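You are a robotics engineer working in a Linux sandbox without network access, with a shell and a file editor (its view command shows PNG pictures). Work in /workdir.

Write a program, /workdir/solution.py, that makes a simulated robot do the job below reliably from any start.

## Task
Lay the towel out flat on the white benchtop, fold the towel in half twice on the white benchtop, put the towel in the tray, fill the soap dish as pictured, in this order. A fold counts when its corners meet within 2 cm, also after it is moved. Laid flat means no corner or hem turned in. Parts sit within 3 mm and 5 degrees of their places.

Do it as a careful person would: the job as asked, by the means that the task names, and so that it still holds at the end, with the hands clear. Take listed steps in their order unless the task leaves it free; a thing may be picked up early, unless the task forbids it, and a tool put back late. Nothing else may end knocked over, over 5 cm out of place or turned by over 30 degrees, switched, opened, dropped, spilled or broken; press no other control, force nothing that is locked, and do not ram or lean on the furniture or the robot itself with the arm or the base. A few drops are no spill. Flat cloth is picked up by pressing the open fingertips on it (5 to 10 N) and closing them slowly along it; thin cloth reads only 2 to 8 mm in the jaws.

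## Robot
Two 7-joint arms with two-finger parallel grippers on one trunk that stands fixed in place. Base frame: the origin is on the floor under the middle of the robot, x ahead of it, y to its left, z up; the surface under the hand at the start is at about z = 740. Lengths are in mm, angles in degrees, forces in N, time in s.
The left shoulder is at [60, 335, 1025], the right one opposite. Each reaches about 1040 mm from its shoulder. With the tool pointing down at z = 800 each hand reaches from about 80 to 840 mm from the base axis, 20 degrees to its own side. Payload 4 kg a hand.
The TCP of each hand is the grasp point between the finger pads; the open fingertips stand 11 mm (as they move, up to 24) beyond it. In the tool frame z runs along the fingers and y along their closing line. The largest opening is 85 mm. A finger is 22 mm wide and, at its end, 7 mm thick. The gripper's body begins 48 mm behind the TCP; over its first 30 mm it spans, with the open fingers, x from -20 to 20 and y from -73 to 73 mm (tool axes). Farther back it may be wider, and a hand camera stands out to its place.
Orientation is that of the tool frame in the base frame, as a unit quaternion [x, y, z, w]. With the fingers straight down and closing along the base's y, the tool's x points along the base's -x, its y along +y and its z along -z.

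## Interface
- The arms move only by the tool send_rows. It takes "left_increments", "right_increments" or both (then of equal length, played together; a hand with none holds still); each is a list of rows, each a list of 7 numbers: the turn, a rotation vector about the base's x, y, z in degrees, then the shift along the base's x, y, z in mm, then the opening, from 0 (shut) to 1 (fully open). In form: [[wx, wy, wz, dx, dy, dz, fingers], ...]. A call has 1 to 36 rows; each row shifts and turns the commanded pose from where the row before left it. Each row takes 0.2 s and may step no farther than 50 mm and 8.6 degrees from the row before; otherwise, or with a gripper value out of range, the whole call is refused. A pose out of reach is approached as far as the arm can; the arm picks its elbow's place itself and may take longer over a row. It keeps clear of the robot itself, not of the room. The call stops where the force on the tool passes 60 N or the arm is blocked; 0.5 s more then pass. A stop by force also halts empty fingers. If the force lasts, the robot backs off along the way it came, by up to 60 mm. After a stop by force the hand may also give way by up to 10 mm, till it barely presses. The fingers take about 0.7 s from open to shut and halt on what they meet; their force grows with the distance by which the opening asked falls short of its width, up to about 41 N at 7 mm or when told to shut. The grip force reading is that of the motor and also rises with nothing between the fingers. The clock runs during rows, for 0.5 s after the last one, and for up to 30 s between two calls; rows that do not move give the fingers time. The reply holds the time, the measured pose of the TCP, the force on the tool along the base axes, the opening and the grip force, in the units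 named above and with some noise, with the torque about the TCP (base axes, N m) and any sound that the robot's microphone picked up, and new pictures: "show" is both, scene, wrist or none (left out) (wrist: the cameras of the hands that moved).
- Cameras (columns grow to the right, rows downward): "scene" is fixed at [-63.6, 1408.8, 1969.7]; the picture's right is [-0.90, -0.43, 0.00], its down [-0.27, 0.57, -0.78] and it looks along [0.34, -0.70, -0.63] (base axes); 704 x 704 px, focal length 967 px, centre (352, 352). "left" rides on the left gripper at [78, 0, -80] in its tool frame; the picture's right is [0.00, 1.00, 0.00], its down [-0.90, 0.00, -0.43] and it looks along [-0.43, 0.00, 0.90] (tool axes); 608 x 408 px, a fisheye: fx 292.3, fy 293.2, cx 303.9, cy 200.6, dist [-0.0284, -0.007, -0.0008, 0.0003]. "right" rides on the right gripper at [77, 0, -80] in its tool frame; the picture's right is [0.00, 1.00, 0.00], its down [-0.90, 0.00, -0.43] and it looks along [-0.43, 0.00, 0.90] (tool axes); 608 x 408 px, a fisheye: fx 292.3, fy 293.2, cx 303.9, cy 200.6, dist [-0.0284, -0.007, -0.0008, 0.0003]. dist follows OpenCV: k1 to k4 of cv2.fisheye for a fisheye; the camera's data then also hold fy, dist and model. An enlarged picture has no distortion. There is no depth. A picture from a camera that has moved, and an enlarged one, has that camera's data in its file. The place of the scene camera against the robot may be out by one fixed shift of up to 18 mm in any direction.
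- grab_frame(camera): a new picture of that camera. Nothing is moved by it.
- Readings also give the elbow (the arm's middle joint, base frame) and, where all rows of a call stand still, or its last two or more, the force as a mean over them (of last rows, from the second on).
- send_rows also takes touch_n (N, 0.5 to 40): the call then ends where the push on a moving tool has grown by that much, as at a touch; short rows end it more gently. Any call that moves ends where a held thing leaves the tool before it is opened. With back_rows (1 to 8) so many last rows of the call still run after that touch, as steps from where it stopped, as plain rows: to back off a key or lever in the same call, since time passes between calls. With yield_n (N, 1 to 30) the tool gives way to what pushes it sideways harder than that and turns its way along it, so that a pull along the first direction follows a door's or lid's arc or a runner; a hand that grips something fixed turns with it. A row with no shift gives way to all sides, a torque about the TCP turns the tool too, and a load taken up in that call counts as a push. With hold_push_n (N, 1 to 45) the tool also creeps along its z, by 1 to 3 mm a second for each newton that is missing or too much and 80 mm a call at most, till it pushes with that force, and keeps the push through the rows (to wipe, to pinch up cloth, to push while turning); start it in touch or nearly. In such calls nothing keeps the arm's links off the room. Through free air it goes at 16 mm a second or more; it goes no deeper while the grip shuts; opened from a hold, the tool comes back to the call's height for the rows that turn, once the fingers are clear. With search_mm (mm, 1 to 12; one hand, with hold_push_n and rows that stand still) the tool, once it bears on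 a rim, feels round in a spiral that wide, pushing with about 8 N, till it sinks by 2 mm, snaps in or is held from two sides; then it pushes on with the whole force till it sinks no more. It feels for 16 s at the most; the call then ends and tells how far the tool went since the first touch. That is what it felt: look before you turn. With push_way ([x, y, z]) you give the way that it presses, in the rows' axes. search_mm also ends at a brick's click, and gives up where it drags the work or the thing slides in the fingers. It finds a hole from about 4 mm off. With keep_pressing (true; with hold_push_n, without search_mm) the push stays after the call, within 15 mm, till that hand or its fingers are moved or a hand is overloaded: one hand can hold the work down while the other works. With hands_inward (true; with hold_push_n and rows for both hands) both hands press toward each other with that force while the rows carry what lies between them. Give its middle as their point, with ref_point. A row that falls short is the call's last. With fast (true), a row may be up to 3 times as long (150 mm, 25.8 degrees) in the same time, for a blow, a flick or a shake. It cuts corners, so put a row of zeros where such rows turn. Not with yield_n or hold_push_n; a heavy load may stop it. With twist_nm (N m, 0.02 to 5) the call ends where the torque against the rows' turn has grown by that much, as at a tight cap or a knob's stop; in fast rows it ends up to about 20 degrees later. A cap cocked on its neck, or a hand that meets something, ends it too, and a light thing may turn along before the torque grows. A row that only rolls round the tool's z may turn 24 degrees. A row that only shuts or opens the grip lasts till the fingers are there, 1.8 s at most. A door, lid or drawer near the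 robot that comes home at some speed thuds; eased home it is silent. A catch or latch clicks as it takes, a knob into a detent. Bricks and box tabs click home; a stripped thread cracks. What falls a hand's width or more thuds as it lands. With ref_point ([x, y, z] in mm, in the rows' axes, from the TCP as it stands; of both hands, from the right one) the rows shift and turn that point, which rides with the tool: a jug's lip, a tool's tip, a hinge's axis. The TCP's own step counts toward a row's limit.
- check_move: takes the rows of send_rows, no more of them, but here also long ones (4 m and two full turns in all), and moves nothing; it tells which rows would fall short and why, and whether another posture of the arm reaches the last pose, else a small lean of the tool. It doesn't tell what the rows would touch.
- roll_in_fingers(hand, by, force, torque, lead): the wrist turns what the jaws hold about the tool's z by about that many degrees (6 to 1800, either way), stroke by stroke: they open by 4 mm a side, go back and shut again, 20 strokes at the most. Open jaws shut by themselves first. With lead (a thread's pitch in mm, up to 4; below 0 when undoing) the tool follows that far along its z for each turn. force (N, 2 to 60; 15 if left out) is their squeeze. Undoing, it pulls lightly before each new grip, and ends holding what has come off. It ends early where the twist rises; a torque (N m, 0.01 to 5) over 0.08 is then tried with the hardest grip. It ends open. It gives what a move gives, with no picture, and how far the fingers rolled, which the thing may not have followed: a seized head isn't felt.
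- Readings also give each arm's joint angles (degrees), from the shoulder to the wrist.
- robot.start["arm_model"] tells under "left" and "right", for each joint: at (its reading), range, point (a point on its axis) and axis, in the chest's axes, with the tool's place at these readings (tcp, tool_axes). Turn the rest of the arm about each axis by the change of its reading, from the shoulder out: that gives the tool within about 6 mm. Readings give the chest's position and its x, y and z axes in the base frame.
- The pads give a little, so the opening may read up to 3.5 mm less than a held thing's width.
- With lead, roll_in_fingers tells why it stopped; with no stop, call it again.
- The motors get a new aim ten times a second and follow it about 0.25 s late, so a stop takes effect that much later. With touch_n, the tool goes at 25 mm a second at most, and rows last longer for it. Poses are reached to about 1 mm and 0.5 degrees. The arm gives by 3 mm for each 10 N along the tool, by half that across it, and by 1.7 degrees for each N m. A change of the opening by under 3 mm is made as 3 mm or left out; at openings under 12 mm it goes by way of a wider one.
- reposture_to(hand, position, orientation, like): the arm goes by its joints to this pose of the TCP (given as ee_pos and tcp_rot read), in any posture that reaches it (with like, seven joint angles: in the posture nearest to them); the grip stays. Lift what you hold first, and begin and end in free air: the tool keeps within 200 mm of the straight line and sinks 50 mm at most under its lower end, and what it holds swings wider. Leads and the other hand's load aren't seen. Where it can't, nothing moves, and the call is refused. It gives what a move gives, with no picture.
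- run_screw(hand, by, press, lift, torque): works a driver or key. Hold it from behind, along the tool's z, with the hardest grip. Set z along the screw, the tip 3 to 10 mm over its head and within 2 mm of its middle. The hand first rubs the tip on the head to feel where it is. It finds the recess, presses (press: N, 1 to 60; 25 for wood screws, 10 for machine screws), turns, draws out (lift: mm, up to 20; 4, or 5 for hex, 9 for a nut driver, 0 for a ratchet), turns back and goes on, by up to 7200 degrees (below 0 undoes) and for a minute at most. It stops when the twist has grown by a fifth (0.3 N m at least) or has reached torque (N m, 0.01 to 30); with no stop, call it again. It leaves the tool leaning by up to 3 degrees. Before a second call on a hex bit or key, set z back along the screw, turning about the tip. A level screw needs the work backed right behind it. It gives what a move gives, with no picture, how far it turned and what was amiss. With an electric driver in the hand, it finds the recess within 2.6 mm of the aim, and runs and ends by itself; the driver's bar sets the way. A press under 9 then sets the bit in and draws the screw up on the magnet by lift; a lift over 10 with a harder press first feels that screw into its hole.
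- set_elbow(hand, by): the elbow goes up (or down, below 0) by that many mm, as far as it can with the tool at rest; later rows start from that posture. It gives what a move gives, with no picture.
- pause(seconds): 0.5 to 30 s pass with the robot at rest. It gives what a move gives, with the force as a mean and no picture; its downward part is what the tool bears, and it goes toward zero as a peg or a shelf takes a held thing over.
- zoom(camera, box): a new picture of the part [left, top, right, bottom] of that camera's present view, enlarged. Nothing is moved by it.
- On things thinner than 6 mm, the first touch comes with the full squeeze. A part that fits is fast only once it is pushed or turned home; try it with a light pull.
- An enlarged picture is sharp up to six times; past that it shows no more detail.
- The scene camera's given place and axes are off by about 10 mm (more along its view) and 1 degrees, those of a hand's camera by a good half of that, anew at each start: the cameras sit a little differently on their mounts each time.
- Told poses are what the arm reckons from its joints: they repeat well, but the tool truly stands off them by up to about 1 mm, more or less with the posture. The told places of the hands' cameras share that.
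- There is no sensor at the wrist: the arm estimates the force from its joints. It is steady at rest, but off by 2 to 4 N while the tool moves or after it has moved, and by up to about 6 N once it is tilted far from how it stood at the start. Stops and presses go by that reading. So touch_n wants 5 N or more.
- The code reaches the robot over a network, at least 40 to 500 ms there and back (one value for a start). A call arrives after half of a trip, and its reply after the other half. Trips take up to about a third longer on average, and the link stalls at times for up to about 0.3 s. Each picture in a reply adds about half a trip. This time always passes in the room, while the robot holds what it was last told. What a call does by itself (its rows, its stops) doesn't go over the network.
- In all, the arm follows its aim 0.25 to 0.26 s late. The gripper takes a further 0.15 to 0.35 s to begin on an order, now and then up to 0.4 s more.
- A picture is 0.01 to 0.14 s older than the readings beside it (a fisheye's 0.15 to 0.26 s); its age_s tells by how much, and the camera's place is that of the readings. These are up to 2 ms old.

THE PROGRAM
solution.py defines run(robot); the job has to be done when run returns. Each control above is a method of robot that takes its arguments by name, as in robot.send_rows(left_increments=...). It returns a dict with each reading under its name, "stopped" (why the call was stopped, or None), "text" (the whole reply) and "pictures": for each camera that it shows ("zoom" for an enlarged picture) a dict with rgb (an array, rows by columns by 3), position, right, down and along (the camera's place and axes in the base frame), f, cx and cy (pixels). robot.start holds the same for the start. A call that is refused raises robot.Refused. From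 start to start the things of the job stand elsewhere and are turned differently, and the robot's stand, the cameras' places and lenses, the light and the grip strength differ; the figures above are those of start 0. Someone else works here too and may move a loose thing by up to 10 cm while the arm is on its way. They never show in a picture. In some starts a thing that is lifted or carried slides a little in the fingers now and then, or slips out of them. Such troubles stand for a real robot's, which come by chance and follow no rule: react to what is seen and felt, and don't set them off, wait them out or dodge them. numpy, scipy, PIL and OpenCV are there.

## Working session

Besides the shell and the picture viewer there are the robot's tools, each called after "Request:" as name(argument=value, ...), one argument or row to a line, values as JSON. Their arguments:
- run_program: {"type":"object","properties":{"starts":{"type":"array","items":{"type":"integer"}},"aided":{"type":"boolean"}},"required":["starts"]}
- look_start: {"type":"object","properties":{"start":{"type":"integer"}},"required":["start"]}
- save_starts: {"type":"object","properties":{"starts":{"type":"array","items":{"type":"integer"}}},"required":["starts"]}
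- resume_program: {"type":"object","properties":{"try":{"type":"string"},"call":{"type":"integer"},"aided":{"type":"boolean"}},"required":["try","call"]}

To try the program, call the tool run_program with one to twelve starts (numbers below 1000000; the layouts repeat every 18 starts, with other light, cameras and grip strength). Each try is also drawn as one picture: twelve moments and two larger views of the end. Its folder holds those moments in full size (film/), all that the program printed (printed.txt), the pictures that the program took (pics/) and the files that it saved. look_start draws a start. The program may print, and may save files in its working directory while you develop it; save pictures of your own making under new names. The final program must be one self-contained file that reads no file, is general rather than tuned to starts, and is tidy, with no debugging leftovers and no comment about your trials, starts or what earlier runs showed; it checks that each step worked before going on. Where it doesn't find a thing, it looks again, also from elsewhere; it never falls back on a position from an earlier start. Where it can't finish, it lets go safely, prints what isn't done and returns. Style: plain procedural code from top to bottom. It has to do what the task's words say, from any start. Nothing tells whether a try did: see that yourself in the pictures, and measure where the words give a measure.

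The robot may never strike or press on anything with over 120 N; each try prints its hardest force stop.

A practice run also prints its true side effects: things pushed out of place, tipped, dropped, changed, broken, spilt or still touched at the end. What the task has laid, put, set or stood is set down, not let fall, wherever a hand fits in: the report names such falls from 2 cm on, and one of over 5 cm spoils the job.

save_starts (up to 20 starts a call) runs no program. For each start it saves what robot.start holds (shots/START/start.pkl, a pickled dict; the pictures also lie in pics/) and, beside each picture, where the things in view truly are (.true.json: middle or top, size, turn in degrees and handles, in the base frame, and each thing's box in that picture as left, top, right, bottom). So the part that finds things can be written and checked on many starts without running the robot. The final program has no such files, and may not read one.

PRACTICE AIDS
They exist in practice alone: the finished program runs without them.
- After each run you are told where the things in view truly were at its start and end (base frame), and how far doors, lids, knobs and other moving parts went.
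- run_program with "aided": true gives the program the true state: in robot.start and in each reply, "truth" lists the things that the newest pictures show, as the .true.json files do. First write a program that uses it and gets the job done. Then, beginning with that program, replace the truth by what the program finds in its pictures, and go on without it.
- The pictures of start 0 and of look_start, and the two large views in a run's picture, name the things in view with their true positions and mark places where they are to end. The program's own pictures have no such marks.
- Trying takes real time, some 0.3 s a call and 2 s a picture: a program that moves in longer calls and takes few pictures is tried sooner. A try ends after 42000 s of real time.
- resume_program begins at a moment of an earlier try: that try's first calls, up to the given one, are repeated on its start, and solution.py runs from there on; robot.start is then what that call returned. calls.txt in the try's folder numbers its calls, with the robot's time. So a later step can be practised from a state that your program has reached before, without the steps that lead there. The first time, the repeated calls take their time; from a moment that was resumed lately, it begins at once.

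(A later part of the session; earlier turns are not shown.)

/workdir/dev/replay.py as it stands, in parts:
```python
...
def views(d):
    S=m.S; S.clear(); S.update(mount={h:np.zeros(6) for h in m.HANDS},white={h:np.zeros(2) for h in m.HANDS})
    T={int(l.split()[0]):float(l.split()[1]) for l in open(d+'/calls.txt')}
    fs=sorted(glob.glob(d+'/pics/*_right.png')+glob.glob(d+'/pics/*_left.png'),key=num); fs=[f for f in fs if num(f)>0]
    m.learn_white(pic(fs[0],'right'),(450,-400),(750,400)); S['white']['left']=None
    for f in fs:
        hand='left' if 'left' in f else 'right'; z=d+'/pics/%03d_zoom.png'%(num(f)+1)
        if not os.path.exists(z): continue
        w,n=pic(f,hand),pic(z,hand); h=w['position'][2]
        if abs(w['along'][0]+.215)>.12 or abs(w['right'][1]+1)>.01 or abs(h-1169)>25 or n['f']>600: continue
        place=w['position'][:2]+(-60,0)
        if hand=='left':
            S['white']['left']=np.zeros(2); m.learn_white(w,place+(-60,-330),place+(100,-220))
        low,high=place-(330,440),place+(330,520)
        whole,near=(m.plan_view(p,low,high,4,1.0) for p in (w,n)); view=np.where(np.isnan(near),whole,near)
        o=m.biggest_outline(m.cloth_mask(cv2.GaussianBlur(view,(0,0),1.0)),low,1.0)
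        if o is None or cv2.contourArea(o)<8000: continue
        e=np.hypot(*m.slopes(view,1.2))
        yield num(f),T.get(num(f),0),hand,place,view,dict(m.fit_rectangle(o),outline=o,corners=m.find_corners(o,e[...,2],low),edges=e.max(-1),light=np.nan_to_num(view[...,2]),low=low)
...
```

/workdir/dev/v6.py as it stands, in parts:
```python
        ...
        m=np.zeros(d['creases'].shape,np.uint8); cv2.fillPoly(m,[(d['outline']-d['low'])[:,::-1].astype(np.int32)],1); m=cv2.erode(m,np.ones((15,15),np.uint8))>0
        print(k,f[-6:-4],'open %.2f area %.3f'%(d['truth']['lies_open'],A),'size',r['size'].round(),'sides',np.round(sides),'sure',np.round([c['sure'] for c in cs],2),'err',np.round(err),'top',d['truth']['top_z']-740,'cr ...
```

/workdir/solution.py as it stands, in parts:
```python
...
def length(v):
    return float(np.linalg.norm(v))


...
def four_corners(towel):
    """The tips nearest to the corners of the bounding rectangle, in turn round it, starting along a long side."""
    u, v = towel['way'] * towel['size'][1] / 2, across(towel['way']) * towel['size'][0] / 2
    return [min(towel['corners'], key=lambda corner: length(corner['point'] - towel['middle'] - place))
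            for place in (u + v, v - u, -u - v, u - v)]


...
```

```bash
cd /workdir && sed -n 1,45p solution.py && cat > dev/sheet061.py <<'EOF'
import sys; sys.path.insert(0,'dev')
from replay import *
flat={72:284,73:412,74:766,75:217,76:129,77:816,78:137,79:727,80:436,81:206,82:150,83:155}
A=[];B=[]
for s,n0 in flat.items():
    d='runs/061_start%d'%s; last=None
    for n,t0,hand,place,view,t in views(d):
        if n==n0:
            c=m.four_corners(t); sides=[m.length(a['point']-b['point']) for a,b in zip(c,c[1:]+c[:1])]
            print(s,'area %.3f'%(cv2.contourArea(t['outline'])/m.SHORT/m.LONG),[bool(x['square']) for x in c],np.array(sides))
            im=cv2.imread(d+'/pics/%03d_zoom.png'%(n+1)); im=cv2.resize(im,(480,int(480*im.shape[0]/im.shape[1])))
            cv2.putText(im,str(s),(5,25),0,.9,(0,0,255),2); A.append(im)
        if hand=='left': last=n
    im=cv2.imread(d+'/pics/%03d_zoom.png'%(last+1)); im=cv2.resize(im,(480,int(480*im.shape[0]/im.shape[1])))
    cv2.putText(im,str(s),(5,25),0,.9,(0,0,255),2); B.append(im)
def sheet(L,f):
    h=max(i.shape[0] for i in L); L=[cv2.copyMakeBorder(i,0,h-i.shape[0],0,0,0) for i in L]
    cv2.imwrite(f,np.vstack([np.hstack(L[k:k+4]) for k in (0,4,8)]))
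sheet(A,'dev/flat061.png'); sheet(B,'dev/tray061.png')
EOF
timeout 570 python dev/sheet061.py
```

```text
"""Lay the towel flat, fold it twice, put it in the tray, then fill the soap dish.

Lengths are in mm and angles in degrees, in the base frame. A "tip" is the lowest point of
the shut fingers. The right hand's camera does the measuring; the left one checks the tray.
"""
from contextlib import suppress

import cv2
import numpy as np
from scipy.optimize import least_squares
from scipy.spatial.transform import Rotation

BENCH = 740.0
SHORT, LONG, DIAGONAL = 300.0, 400.0, 500.0
PINCH, INSET = 36.0, 14.0  # The opening for pinching a corner, and how far inside the hem.
# A pinched hem turns over as it lands, so the fingers stop short of where it is to lie.
SHORT_OF = {'first': {'left': 30.5, 'right': 25.0}, 'second': {'left': 42.0, 'right': 34.5}}
SHEAR = 6.5  # The first fold is laid this far aside: the outer layer of the second has the longer way round.
OUTWARD = 4.0  # The second fold is laid this far toward the loose hems: it creeps back toward the crease.
LEAD = {'left': 0.0, 'right': 8.0}  # How far a wrist leans the way of the second fold by its end.
SCOOP = 68.0  # How far inside its open hems the twice folded towel is taken.
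FOUR_LAYERS = 10.4  # The least that the jaws read with all four layers between them.
MEET = 20.0  # How far apart the corners of a fold may lie.
STAGGER = 9.5  # How far the first fold's layers may be off, since the second one hides them.
ROUNDS = 150
DOWN = [0, 0, -1]
HANDS = ('left', 'right')
SIDE = {'left': 1, 'right': -1}
SHOULDER = {'left': np.array([60.0, 335, 1025]), 'right': np.array([60.0, -335, 1025])}
# Of each part: radius and height of the rim that it shows from above, its tint against the bench,
# the width that is gripped, how far the jaws squeeze it and how high their tips stand on it,
# how far it enters the dish's mouth before it is let go, and how high its foot sits in the dish.
PARTS = {
    'soap': dict(radius=24.0, height=16, rim=15, tint=(0.36, 1.05), grip=48, squeeze=4, hold=7, enters=7, seat=27),
    'grid': dict(radius=29.0, height=12, rim=12, tint=(0.27, 0.42), grip=58, squeeze=4, hold=5.5, enters=5.5, seat=5),
    'loofah': dict(radius=27.2, height=10, rim=8, tint=(0, 0.16), grip=49, squeeze=7, hold=2.5, enters=3.5, seat=17),
    'dish': dict(radius=35.0, height=50, rim=50, tint=(-0.55, -0.05), grip=70, squeeze=5, hold=25),
    'lid': dict(radius=35.0, height=29, rim=8, tint=(-0.55, -0.05), grip=20, squeeze=6, hold=16, enters=5, seat=45),
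}
FILLING = ('grid', 'loofah', 'soap', 'lid')

# What the program knows: the robot, its last reply, the openings asked, the camera's correction.
S = {}


72 area 0.930 [True, True, True, True] [389. 288. 382. 294.]
73 area 0.972 [True, True, True, True] [391. 285. 402. 298.]
74 area 1.007 [True, True, True, True] [407. 296. 402. 294.]
75 area 0.964 [True, True, True, True] [397. 289. 392. 285.]
76 area 0.968 [True, True, True, True] [404. 298. 387. 292.]
77 area 0.987 [True, True, True, True] [394. 299. 407. 289.]
78 area 0.966 [True, True, True, True] [388. 296. 401. 287.]
79 area 0.977 [True, True, True, True] [393. 298. 405. 291.]
80 area 0.953 [True, True, True, True] [379. 289. 397. 285.]
81 area 0.985 [True, True, True, True] [406. 298. 390. 293.]
82 area 0.959 [True, True, True, True] [400. 293. 389. 287.]
83 area 0.948 [True, True, True, True] [395. 283. 390. 294.]
```

View /workdir/dev/flat061.png

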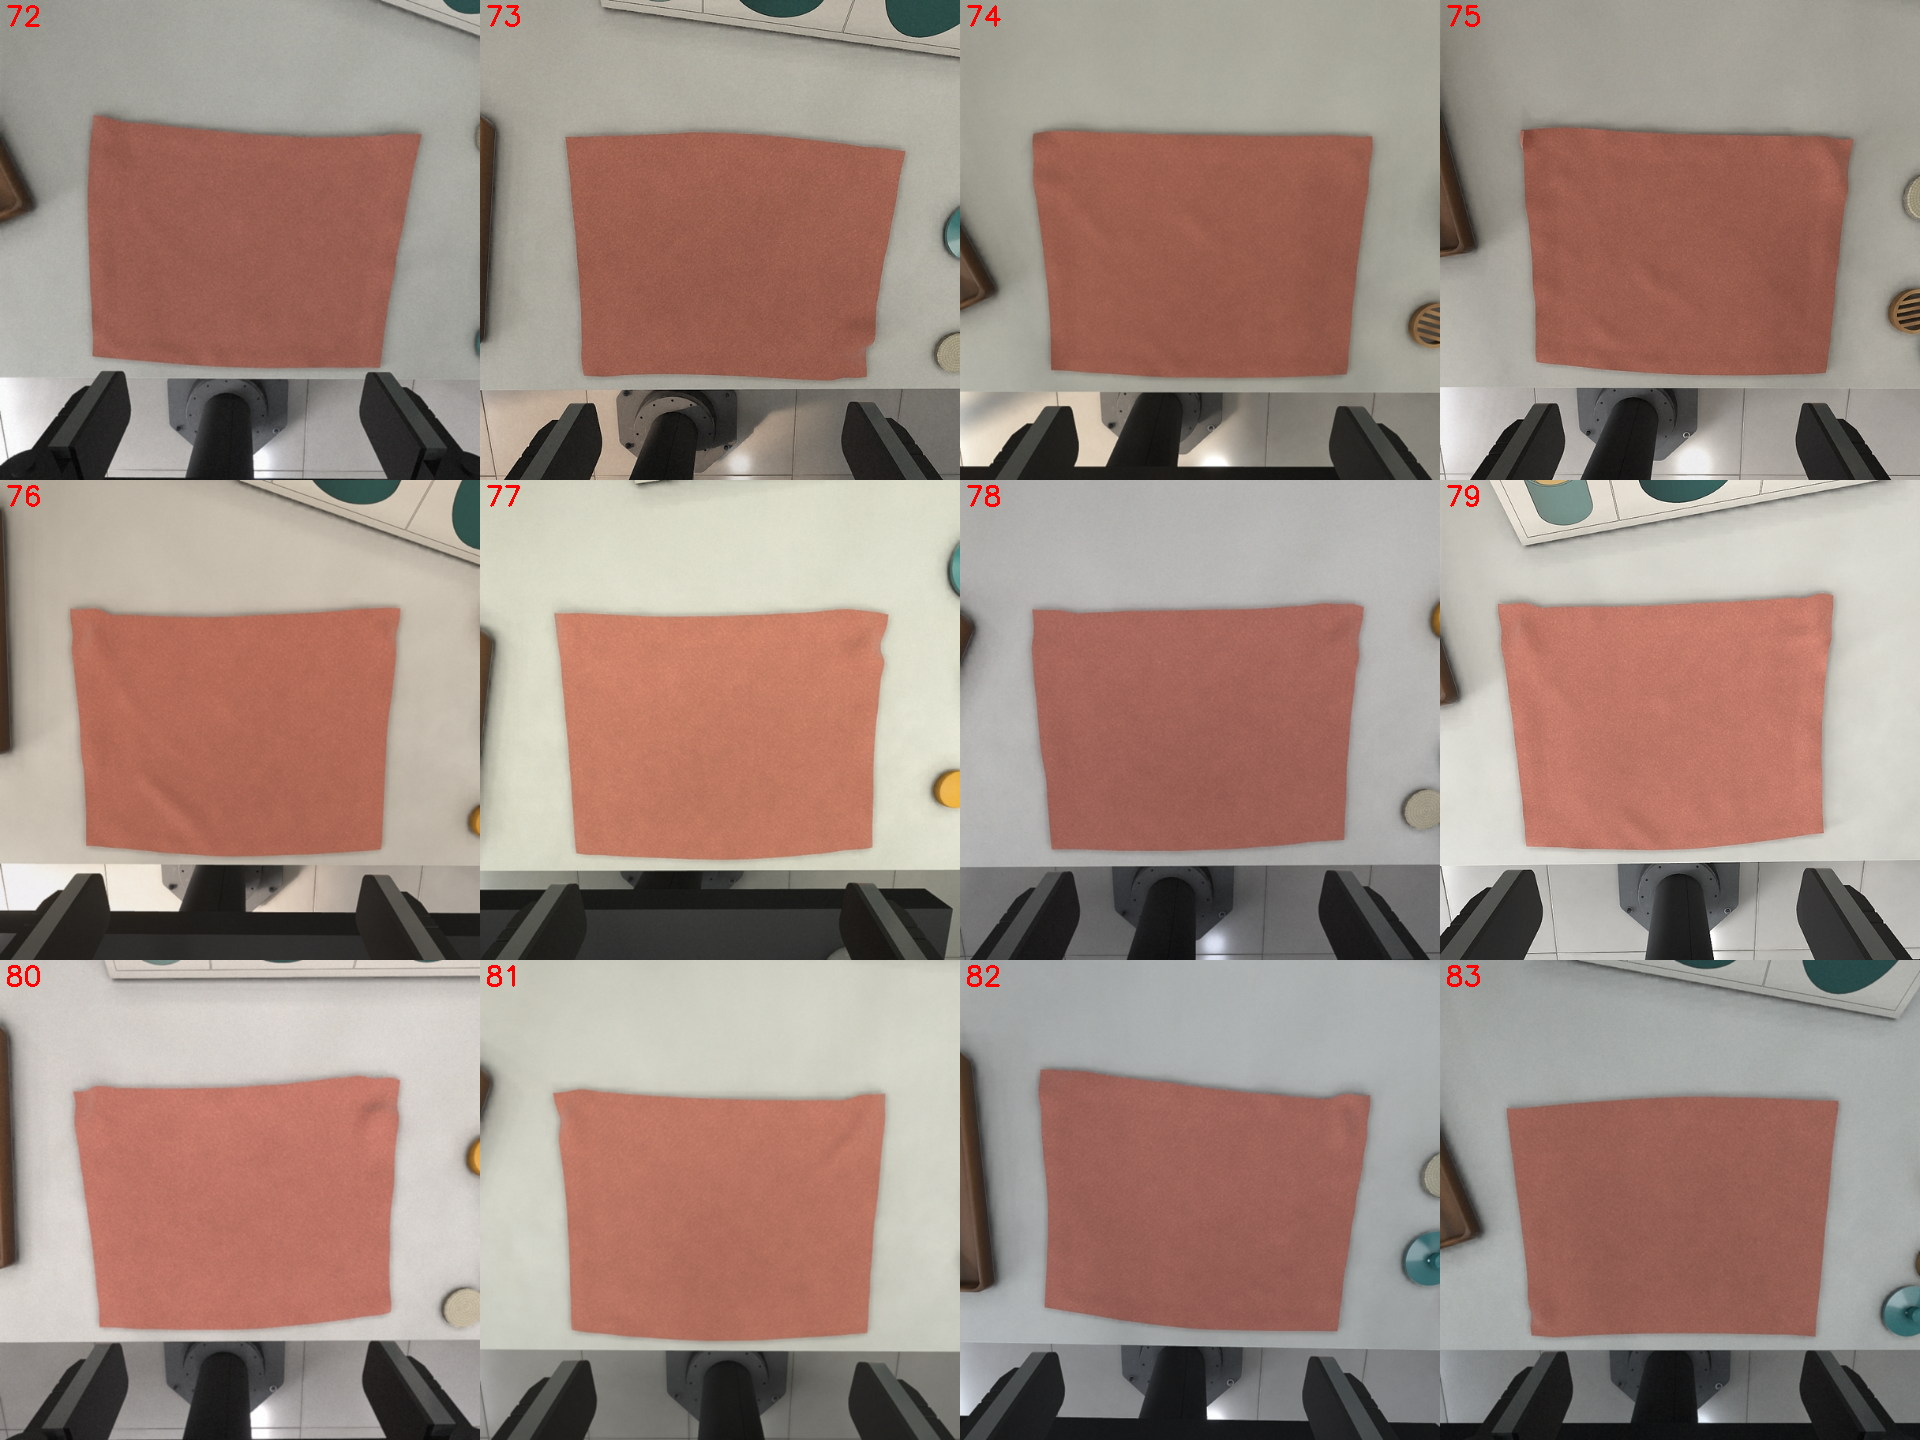

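View /workdir/dev/tray061.png

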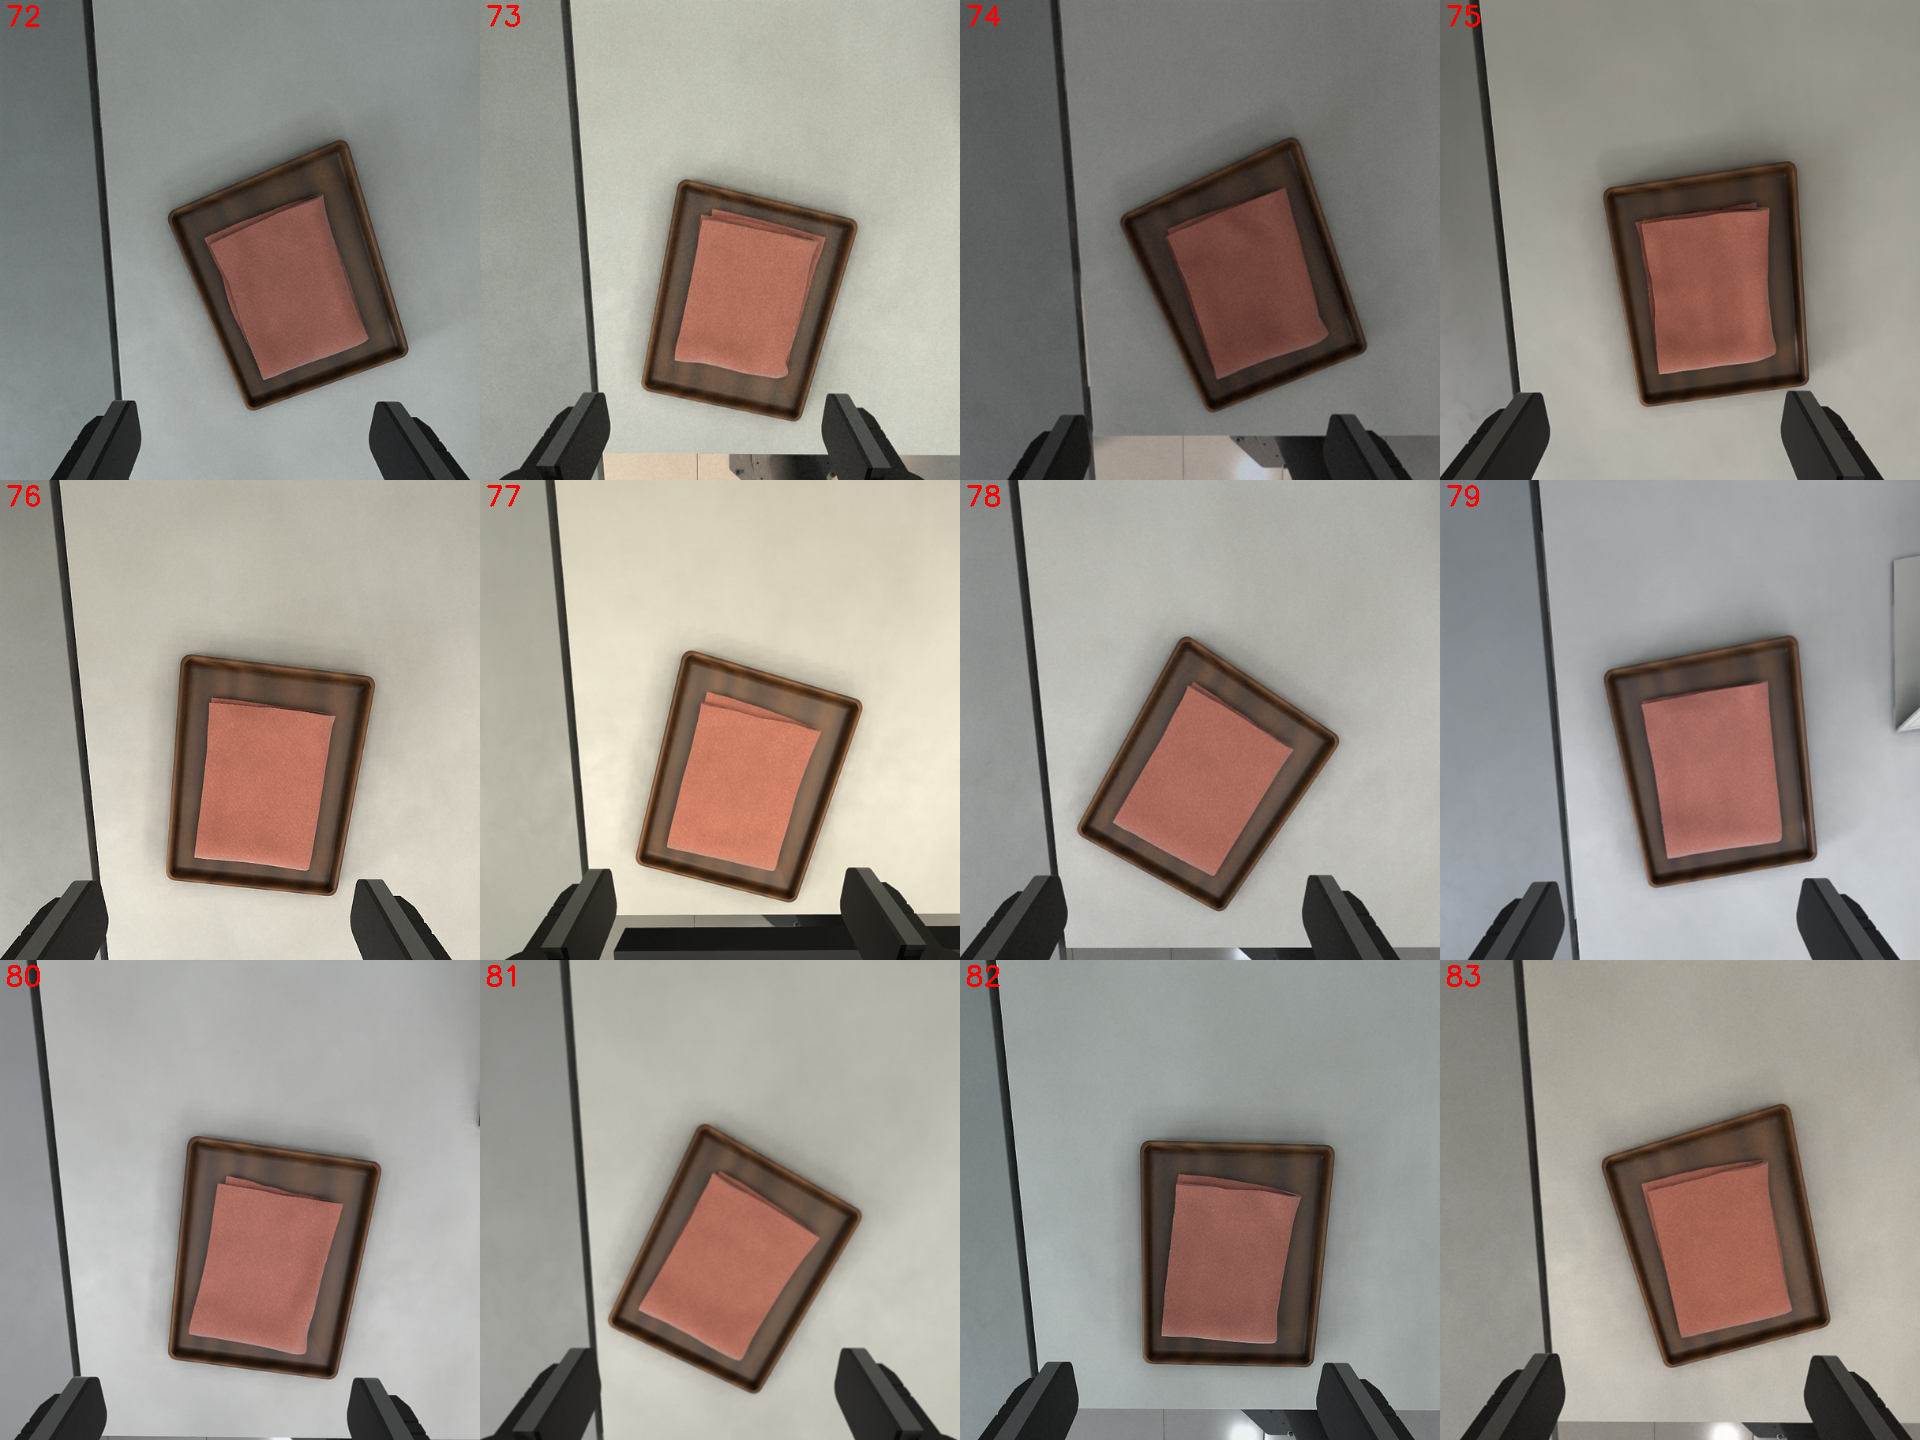

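```bash
cd /workdir && ls dev | tr '\n' ' '; echo; grep -l -i -E "def pat|pat_|proud|press_corner|iron|smooth_" -r dev src 2>/dev/null | head -20; ls runs | sed -E 's/_start.*//' | uniq -c | tail -30 | tr '\n' ';'; cat dev/build.sh
```

```text
base.py build.sh chk.py chk2.py clean_052.py clean_056.py clean_058_pre.py clean_059.py clean_061.py corn.py crop.py d_towel_013.py d_towel_026.py dbg.py e1.py e2.py e3.py e4.py e5.py ed.py end056.py end056b.py end059.py end061.py ends.py ex.py exm.py exp3.py f1.py f1v.py flat.sh flat061.png folds.py geo.py inhand.py inhand2.py inhand3.py inhand4.py inhand5.py last.sh lay.py lifts.py links.py mock.py mock2.py mock4.py mont.py pics.py reach2.py replay.py sheet.py sheet061.py soapoff.py spr.py src_027 src_035 src_037 src_043 src_046 src_048 src_050 src_056 src_059 src_061 st.py st11.py stage.py state.py story.py t1.py t2.py t3.py topc.py tray061.png traym.py traym2.py traym3.py traymove.py v1.py v2.py v3.py v4.py v5.py v6.py v7.py v8.py x1.py x2.py x3.py x3b.py x4.py x4b.py x5.py x5b.py x6.py x6b.py x7.py x7b.py x8.py x8b.py x9.py x9b.py y1.py y2.py y3.py y4.py y5.py y6.py 
dev/replay.py
dev/y4.py
      1 032;      1 033;      1 034;      1 035;      1 036;     12 037;      1 038;      1 039;      1 040;      1 041;      1 042;     12 043;      1 044;      1 045;     12 046;      3 047;      6 048;     12 049;     12 050;      1 051;     12 052;      1 053;      1 054;     12 055;     12 056;     12 057;     12 058;     12 059;     12 060;     12 061;cat src/a_vision.py src/b_motion.py src/c_parts.py src/d_towel.py src/e_run.py ${1:+dev/dbg.py dev/$1.py} > solution.py
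python -m pyflakes solution.py 2>/dev/null || python -c "import ast;ast.parse(open('solution.py').read())"
```

```bash
cd /workdir && cat src/b_motion.py; sed -n 222,240p runs/061_start82/calls.txt | cut -c1-160
```

```text
# ---------------------------------------------------------------- moving

def pose(hand):
    return vec(*S['reply'][hand + '_ee_pos']), Rotation.from_quat(S['reply'][hand + '_tcp_rot'])


def width_of(hand):
    return S['reply'][hand + '_width']


def finger_reach(width):
    """How far the fingertips stand beyond the TCP at this opening."""
    return np.sqrt(57.15 ** 2 - (width / 2 - 5.2) ** 2) - 32.5


def tip_of(hand):
    """Place of the fingertips, with their height over the bench."""
    position, turn = pose(hand)
    return position + turn.apply([0, 0, finger_reach(width_of(hand))]) - [0, 0, BENCH]


def middle_yaw(hand, place):
    """The yaw in the middle of the last joint's range. The fingers close along yaw + 90."""
    return heading(np.asarray(place)[:2] - SHOULDER[hand][:2]) - 10 * SIDE[hand] + 180


def yaw_of(hand):
    position, turn = pose(hand)
    middle = middle_yaw(hand, position)
    return middle + wrap(heading(turn.apply([0, 1, 0])) - 90 - middle)


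def yaw_to_close(hand, place, way, later_turn=0.0):
    """Of the two yaws that close the fingers along a way, the one that leaves room for a later turn."""
    middle = middle_yaw(hand, place) - later_turn / 2
    return middle + wrap(heading(way) - 90 - middle, 180)


def reach_margin(hand, position, fingers):
    """By how much the wrist is neither too near the shoulder nor too far from it."""
    arm = length(position - 310 * fingers - SHOULDER[hand])
    return min(arm - 256, 715 - arm)


def within_reach(hand, position, fingers):
    """Whether the arm, elbow up, reaches this TCP position with the fingers pointing this way."""
    if reach_margin(hand, position, fingers) < 0:
        return False
    arm = position - 310 * fingers - SHOULDER[hand]
    bend = np.arccos(np.clip((length(arm) ** 2 + 314 ** 2 - 420 ** 2) / (2 * 314 * length(arm)), -1, 1))
    rise = np.arcsin(unit(arm)[2]) - bend
    return vec(*(unit(arm[:2]) * np.cos(rise)), np.sin(rise)) @ fingers > np.cos(np.radians(111))


def hand_pose(hand, tip, yaw, lean=(0.0, 0.0), width=0.0, level=False):
    """TCP pose that puts the lowest fingertip at tip, with the wrist leaning the way of lean by its length.

    The wrist leans further toward the shoulder, or away from it, where the arm would not reach.
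    With level, it leans only so that both fingertips stay equally high.
    """
    tip = vec(*tip) + [0, 0, BENCH]
    middle = middle_yaw(hand, tip)
    yaw = np.clip(yaw, middle - 145, middle + 145)
    homeward, extra = unit((SHOULDER[hand] - tip)[:2]), 0
    if level:
        side = along(yaw) * np.copysign(1, homeward @ along(yaw))
        homeward, lean = side * max(homeward @ side, 0.5), side * (side @ lean)
    for _ in range(76):
        tilt = homeward * extra + lean
        turn = (Rotation.from_rotvec([-tilt[1], tilt[0], 0], degrees=True)
                * Rotation.from_euler('yz', [180, yaw], degrees=True))
        axes = turn.as_matrix()
        position = tip - axes[:, 2] * finger_reach(width) + [0, 0, 11 * abs(axes[2, 0]) + 7 * abs(axes[2, 1])]
        if within_reach(hand, position, axes[:, 2]):
            break
        extra += 1 if length(position - 310 * axes[:, 2] - SHOULDER[hand]) > 256 else -1
    return position, turn


def lean_at(hand, place, other=None):
    """Leans that keep the hand off what stands at the back of the bench, and off the other hand."""
    back = np.interp(place[0] - S['edge'], (210, 300), (0, 20))
    aside = 0 if other is None else np.interp(abs(other[1] - place[1]), (60, 260), (27, 0))
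    return vec(-back, SIDE[hand] * aside)


def move(paths, step=45.0, rows=1, rest=0, **options):
    """Drive each hand through its list of (position, turn, opening); None keeps what was."""
    now = {hand: (*pose(hand), S['asked'][hand]) for hand in paths}
    plan = {hand: [] for hand in paths}
    for goals in zip(*paths.values()):
        legs = {}
        for hand, goal in zip(paths, goals):
            old = now[hand]
            new = now[hand] = tuple(o if g is None else g for g, o in zip(goal, old))
            legs[hand] = ((new[1] * old[1].inv()).as_rotvec(degrees=True), new[0] - old[0], old[2], new[2])
        count = max(rows, *(int(np.ceil(max(length(w) / 8.3, length(d) / step))) for w, d, _, _ in legs.values()))
        for hand, (w, d, first, last) in legs.items():
            plan[hand] += [[*w / count, *d / count, (first + (last - first) * (i + 1) / count) / 85]
                           for i in range(count)]
    for hand in paths:
        S['asked'][hand] = now[hand][2]
        plan[hand] = np.array(plan[hand] + [[0] * 6 + [now[hand][2] / 85]] * rest, float).tolist()
    for first in range(0, len(plan[hand]), 36):
        S['reply'] = S['robot'].send_rows(**{h + '_increments': plan[h][first:first + 36] for h in paths}, **options)
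        if S['reply']['stopped']:
            break
    if options:
        return bool(S['reply']['stopped'])
    for hand in paths:
        if length(pose(hand)[0] - now[hand][0]) > 20:
            raise Mishap(f"the {hand} hand did not get there: {S['reply']['stopped'] or 'out of reach'}")
    return False


def shift(hands, by, **options):
    return move({hand: [(pose(hand)[0] + by, None, None)] for hand in hands}, **options)


def grip(hands, width, **options):
    return move({hand: [(None, None, width)] for hand in hands}, **options)


def fly(goals, clear=110.0):
    """Take hands over everything on the bench to their goals (tip, yaw, lean, width, level)."""
    paths = {}
    for hand, (tip, yaw, lean, width, level) in goals.items():
        start, first_yaw = tip_of(hand), yaw_of(hand)
        up = vec(*start[:2], max(start[2], clear))
        over = vec(*tip[:2], max(tip[2], clear))
        halfway = (up + over) / 2
        paths[hand] = [(pose(hand)[0] + up - start, None, None),
                       (*hand_pose(hand, halfway, (first_yaw + yaw) / 2, lean_at(hand, halfway)), width),
                       (*hand_pose(hand, over, yaw, lean, width, level), width),
                       (*hand_pose(hand, tip, yaw, lean, width, level), width)]
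    move(paths)


def parked(hand):
    return vec(330, 580 * SIDE[hand], 340), 180, vec(0, 0), 85, False


def posture_for(hand, position, turn):
    """Joint angles for a pose with the elbow up and the last joint near the middle of its range."""
    model = S['robot'].start['arm_model'][hand]
    bearing = heading(position - SHOULDER[hand])
    joints = vec(-SIDE[hand] * bearing, 40, -20, 70, 10, 70, SIDE[hand] * bearing)
    for _ in range(60):
        spin, offset, axes, points = np.eye(3), vec(*S['robot'].start['chest position']), [], []
        for axis, point, angle in zip(model['axis'], model['point'], joints - model['at']):
            axes.append(spin @ axis)
            points.append(spin @ point + offset)
            own = Rotation.from_rotvec(unit(axis) * angle, degrees=True).as_matrix()
            spin, offset = spin @ own, offset + spin @ (point - own @ point)
        tcp = spin @ model['tcp'] + offset
        twist = turn * Rotation.from_matrix(spin @ np.array(model['tool_axes']).T).inv()
        jacobian = np.array([np.r_[np.cross(a, tcp - p), 300 * a] for a, p in zip(axes, points)]).T
        jacobian[:, 2] = 0
        change = np.degrees(np.linalg.solve(jacobian.T @ jacobian + 100 * np.eye(7),
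                                            jacobian.T @ np.r_[position - tcp, 300 * twist.as_rotvec()]))
        joints += change / max(1, np.abs(change).max() / 15)
    return joints


def take_posture(hand, goal):
    position, turn = hand_pose(hand, *goal)
    try:
        S['reply'] = S['robot'].reposture_to(hand=hand, position=position.tolist(), orientation=turn.as_quat().tolist(),
                                             like=posture_for(hand, position, turn).tolist())
    except S['robot'].Refused:
        fly({hand: goal})


def unwind(hand):
    """Park an empty hand and bring its arm back to the usual posture."""
    try:
        fly({hand: parked(hand)})
    except Mishap:
        shift([hand], vec(0, 100 * SIDE[hand], max(0, 120 - tip_of(hand)[2])), touch_n=25)
    if tip_of(hand)[2] > 100:
        take_posture(hand, parked(hand))


def travel(goals, clear=110.0):
    """Fly empty hands to their goals. An arm that has wound itself up is first unwound."""
    for hand in goals:
        joints = np.abs(S['reply'][hand + '_joint angles'])
        if joints[0] > 125 or joints[2] > 70 or joints[4] > 100:
            unwind(hand)
    fly(goals, clear)


# ---------------------------------------------------------------- looking

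def photo(box=None, hand='right'):
    """A picture from a hand's camera: the whole view, or a box of it enlarged."""
    if box is None:
        picture = S['robot'].grab_frame(camera=hand)['pictures'][hand]
    else:
        picture = S['robot'].zoom(camera=hand, box=[int(v) for v in box])['pictures']['zoom']
    return dict(picture, position=vec(*picture['position']), tool=pose(hand)[1], hand=hand)


def close_up(whole, place, height, radius):
    """An enlarged picture of what lies round a place."""
    point = vec(*place, BENCH + height)
    half = int(np.clip(radius * whole['f'] / length(point - whole['position']), 36, 150))
    middle = np.clip(project(whole, point), half, np.array(whole['rgb'].shape[1::-1]) - half).astype(int)
    return photo(np.r_[middle - half, middle + half])


def look_down(place, height, hand='right'):
    """Hold a camera high over a place; gives the whole view and its middle enlarged."""
    travel({hand: (vec(place[0] - 50, place[1], height), 180, vec(-13, 0), 85, False)})
    return photo(None, hand), photo([152, 0, 456, 304], hand)


def survey():
    """Find the bench's front and right edges, the towel and the tray."""
    for x, y in ((490, -80), (430, -40), (540, -130)):
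        travel({'right': (vec(x, y, 480), 180, vec(-18, 0), 85, False)})
        picture, low = photo(), vec(150, -700)
        learn_white(picture, (450, -400), (750, 400))
        view = plan_view(picture, low, (950, 700), 0, 2.0)
        towel = biggest_outline(cloth_mask(view), low, 2.0)
        if towel is None:
            continue
        row, column = ((towel.min(0) - low) / 2).astype(int)
        front = first_line(view[:, 150:550], row, 0.72)
        right = front and first_line(view[front + 10:front + 160].swapaxes(0, 1).copy(), column - 80, 0.95)
        tray = right and find_tray(picture, (low[0] + 2 * front, towel[:, 1].mean()), (1000, 700))
        if tray:
            S['edge'], S['right end'] = low + (2 * front, 2 * right)
            S['tray'], S['towel'] = tray, towel
            return
    raise GiveUp('the bench, the towel and the tray were not all found')


def find_parts():
    """Where the soap dish's loose parts lie, seen from high up. Those not seen are looked for from elsewhere."""
    low, high = vec(S['edge'] + 20, S['right end'] + 20), vec(S['edge'] + 520, S['right end'] + 640)
    wanted, found = [name for name in PARTS if name not in S['fitted']], {}

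    def search(picture, names):
        places, total = dict(found), 0.0
        for name in names:
            place, fit = spot_part(picture, name, low, high, 1.0, taken=places.values())
            if fit > 0.45:
                places[name], total = place, total + fit
        return total, places

    for dx, dy in ((200, 250), (150, 150), (260, 380), (330, 200)):
        picture = look_down((S['edge'] + dx, S['right end'] + dy), 400)[1]
        for names in (('soap', 'grid', 'loofah'), ('dish', 'lid')):
            names = [name for name in names if name in wanted and name not in found]
            found = max((search(picture, order) for order in (names, names[::-1])), key=lambda result: result[0])[1]
        if len(found) == len(wanted):
            S['parts'] = found
            return
    raise GiveUp('not found: ' + ', '.join(name for name in wanted if name not in found))


def calibrate():
    """Work out how the right camera sits on its hand, by looking at the soap from five sides."""
    for _ in range(3):
        soap, pictures = S['parts']['soap'], []
        x = min(soap[0] - 50, S['edge'] + 150)
        for tip, yaw, lean in (((x, soap[1] + 230, 340), 180, -13), ((x, soap[1] - 200, 340), 180, -13),
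                               ((*soap, 120), 270, 0), ((*soap, 120), 180, 0), ((*soap, 120), 90, 0)):
            travel({'right': (vec(*tip), yaw, vec(lean, 0), 85, False)})
            pictures.append(close_up(photo(), soap, 8, 70))
        for _ in range(2):
            places = [spot_part(picture, 'soap', soap - 30, soap + 30, 0.7)[0] for picture in pictures]
            sights = [(picture, project(picture, vec(*fit_rim(picture, 'soap', place)[0], BENCH + 8)))
                      for picture, place in zip(pictures, places)]
            S['mount']['right'], miss = fit_mount(sights, soap)
        if miss < 0.8:
            return
        S['mount']['right'] = np.zeros(6)
        find_parts()
    raise GiveUp('the camera could not be calibrated')
222 500.1 s send_rows
223 501.4 s send_rows
224 504.5 s send_rows
225 504.9 s grab_frame
226 505.5 s zoom
227 508.3 s send_rows
228 508.7 s grab_frame
229 509.3 s zoom
230 511.2 s send_rows
231 514.4 s send_rows
232 516.8 s send_rows
233 521.0 s send_rows
234 521.4 s grab_frame
235 522.1 s zoom
236 522.9 s grab_frame
237 523.6 s zoom
238 525.7 s send_rows
239 526.9 s send_rows
240 528.8 s send_rows
```

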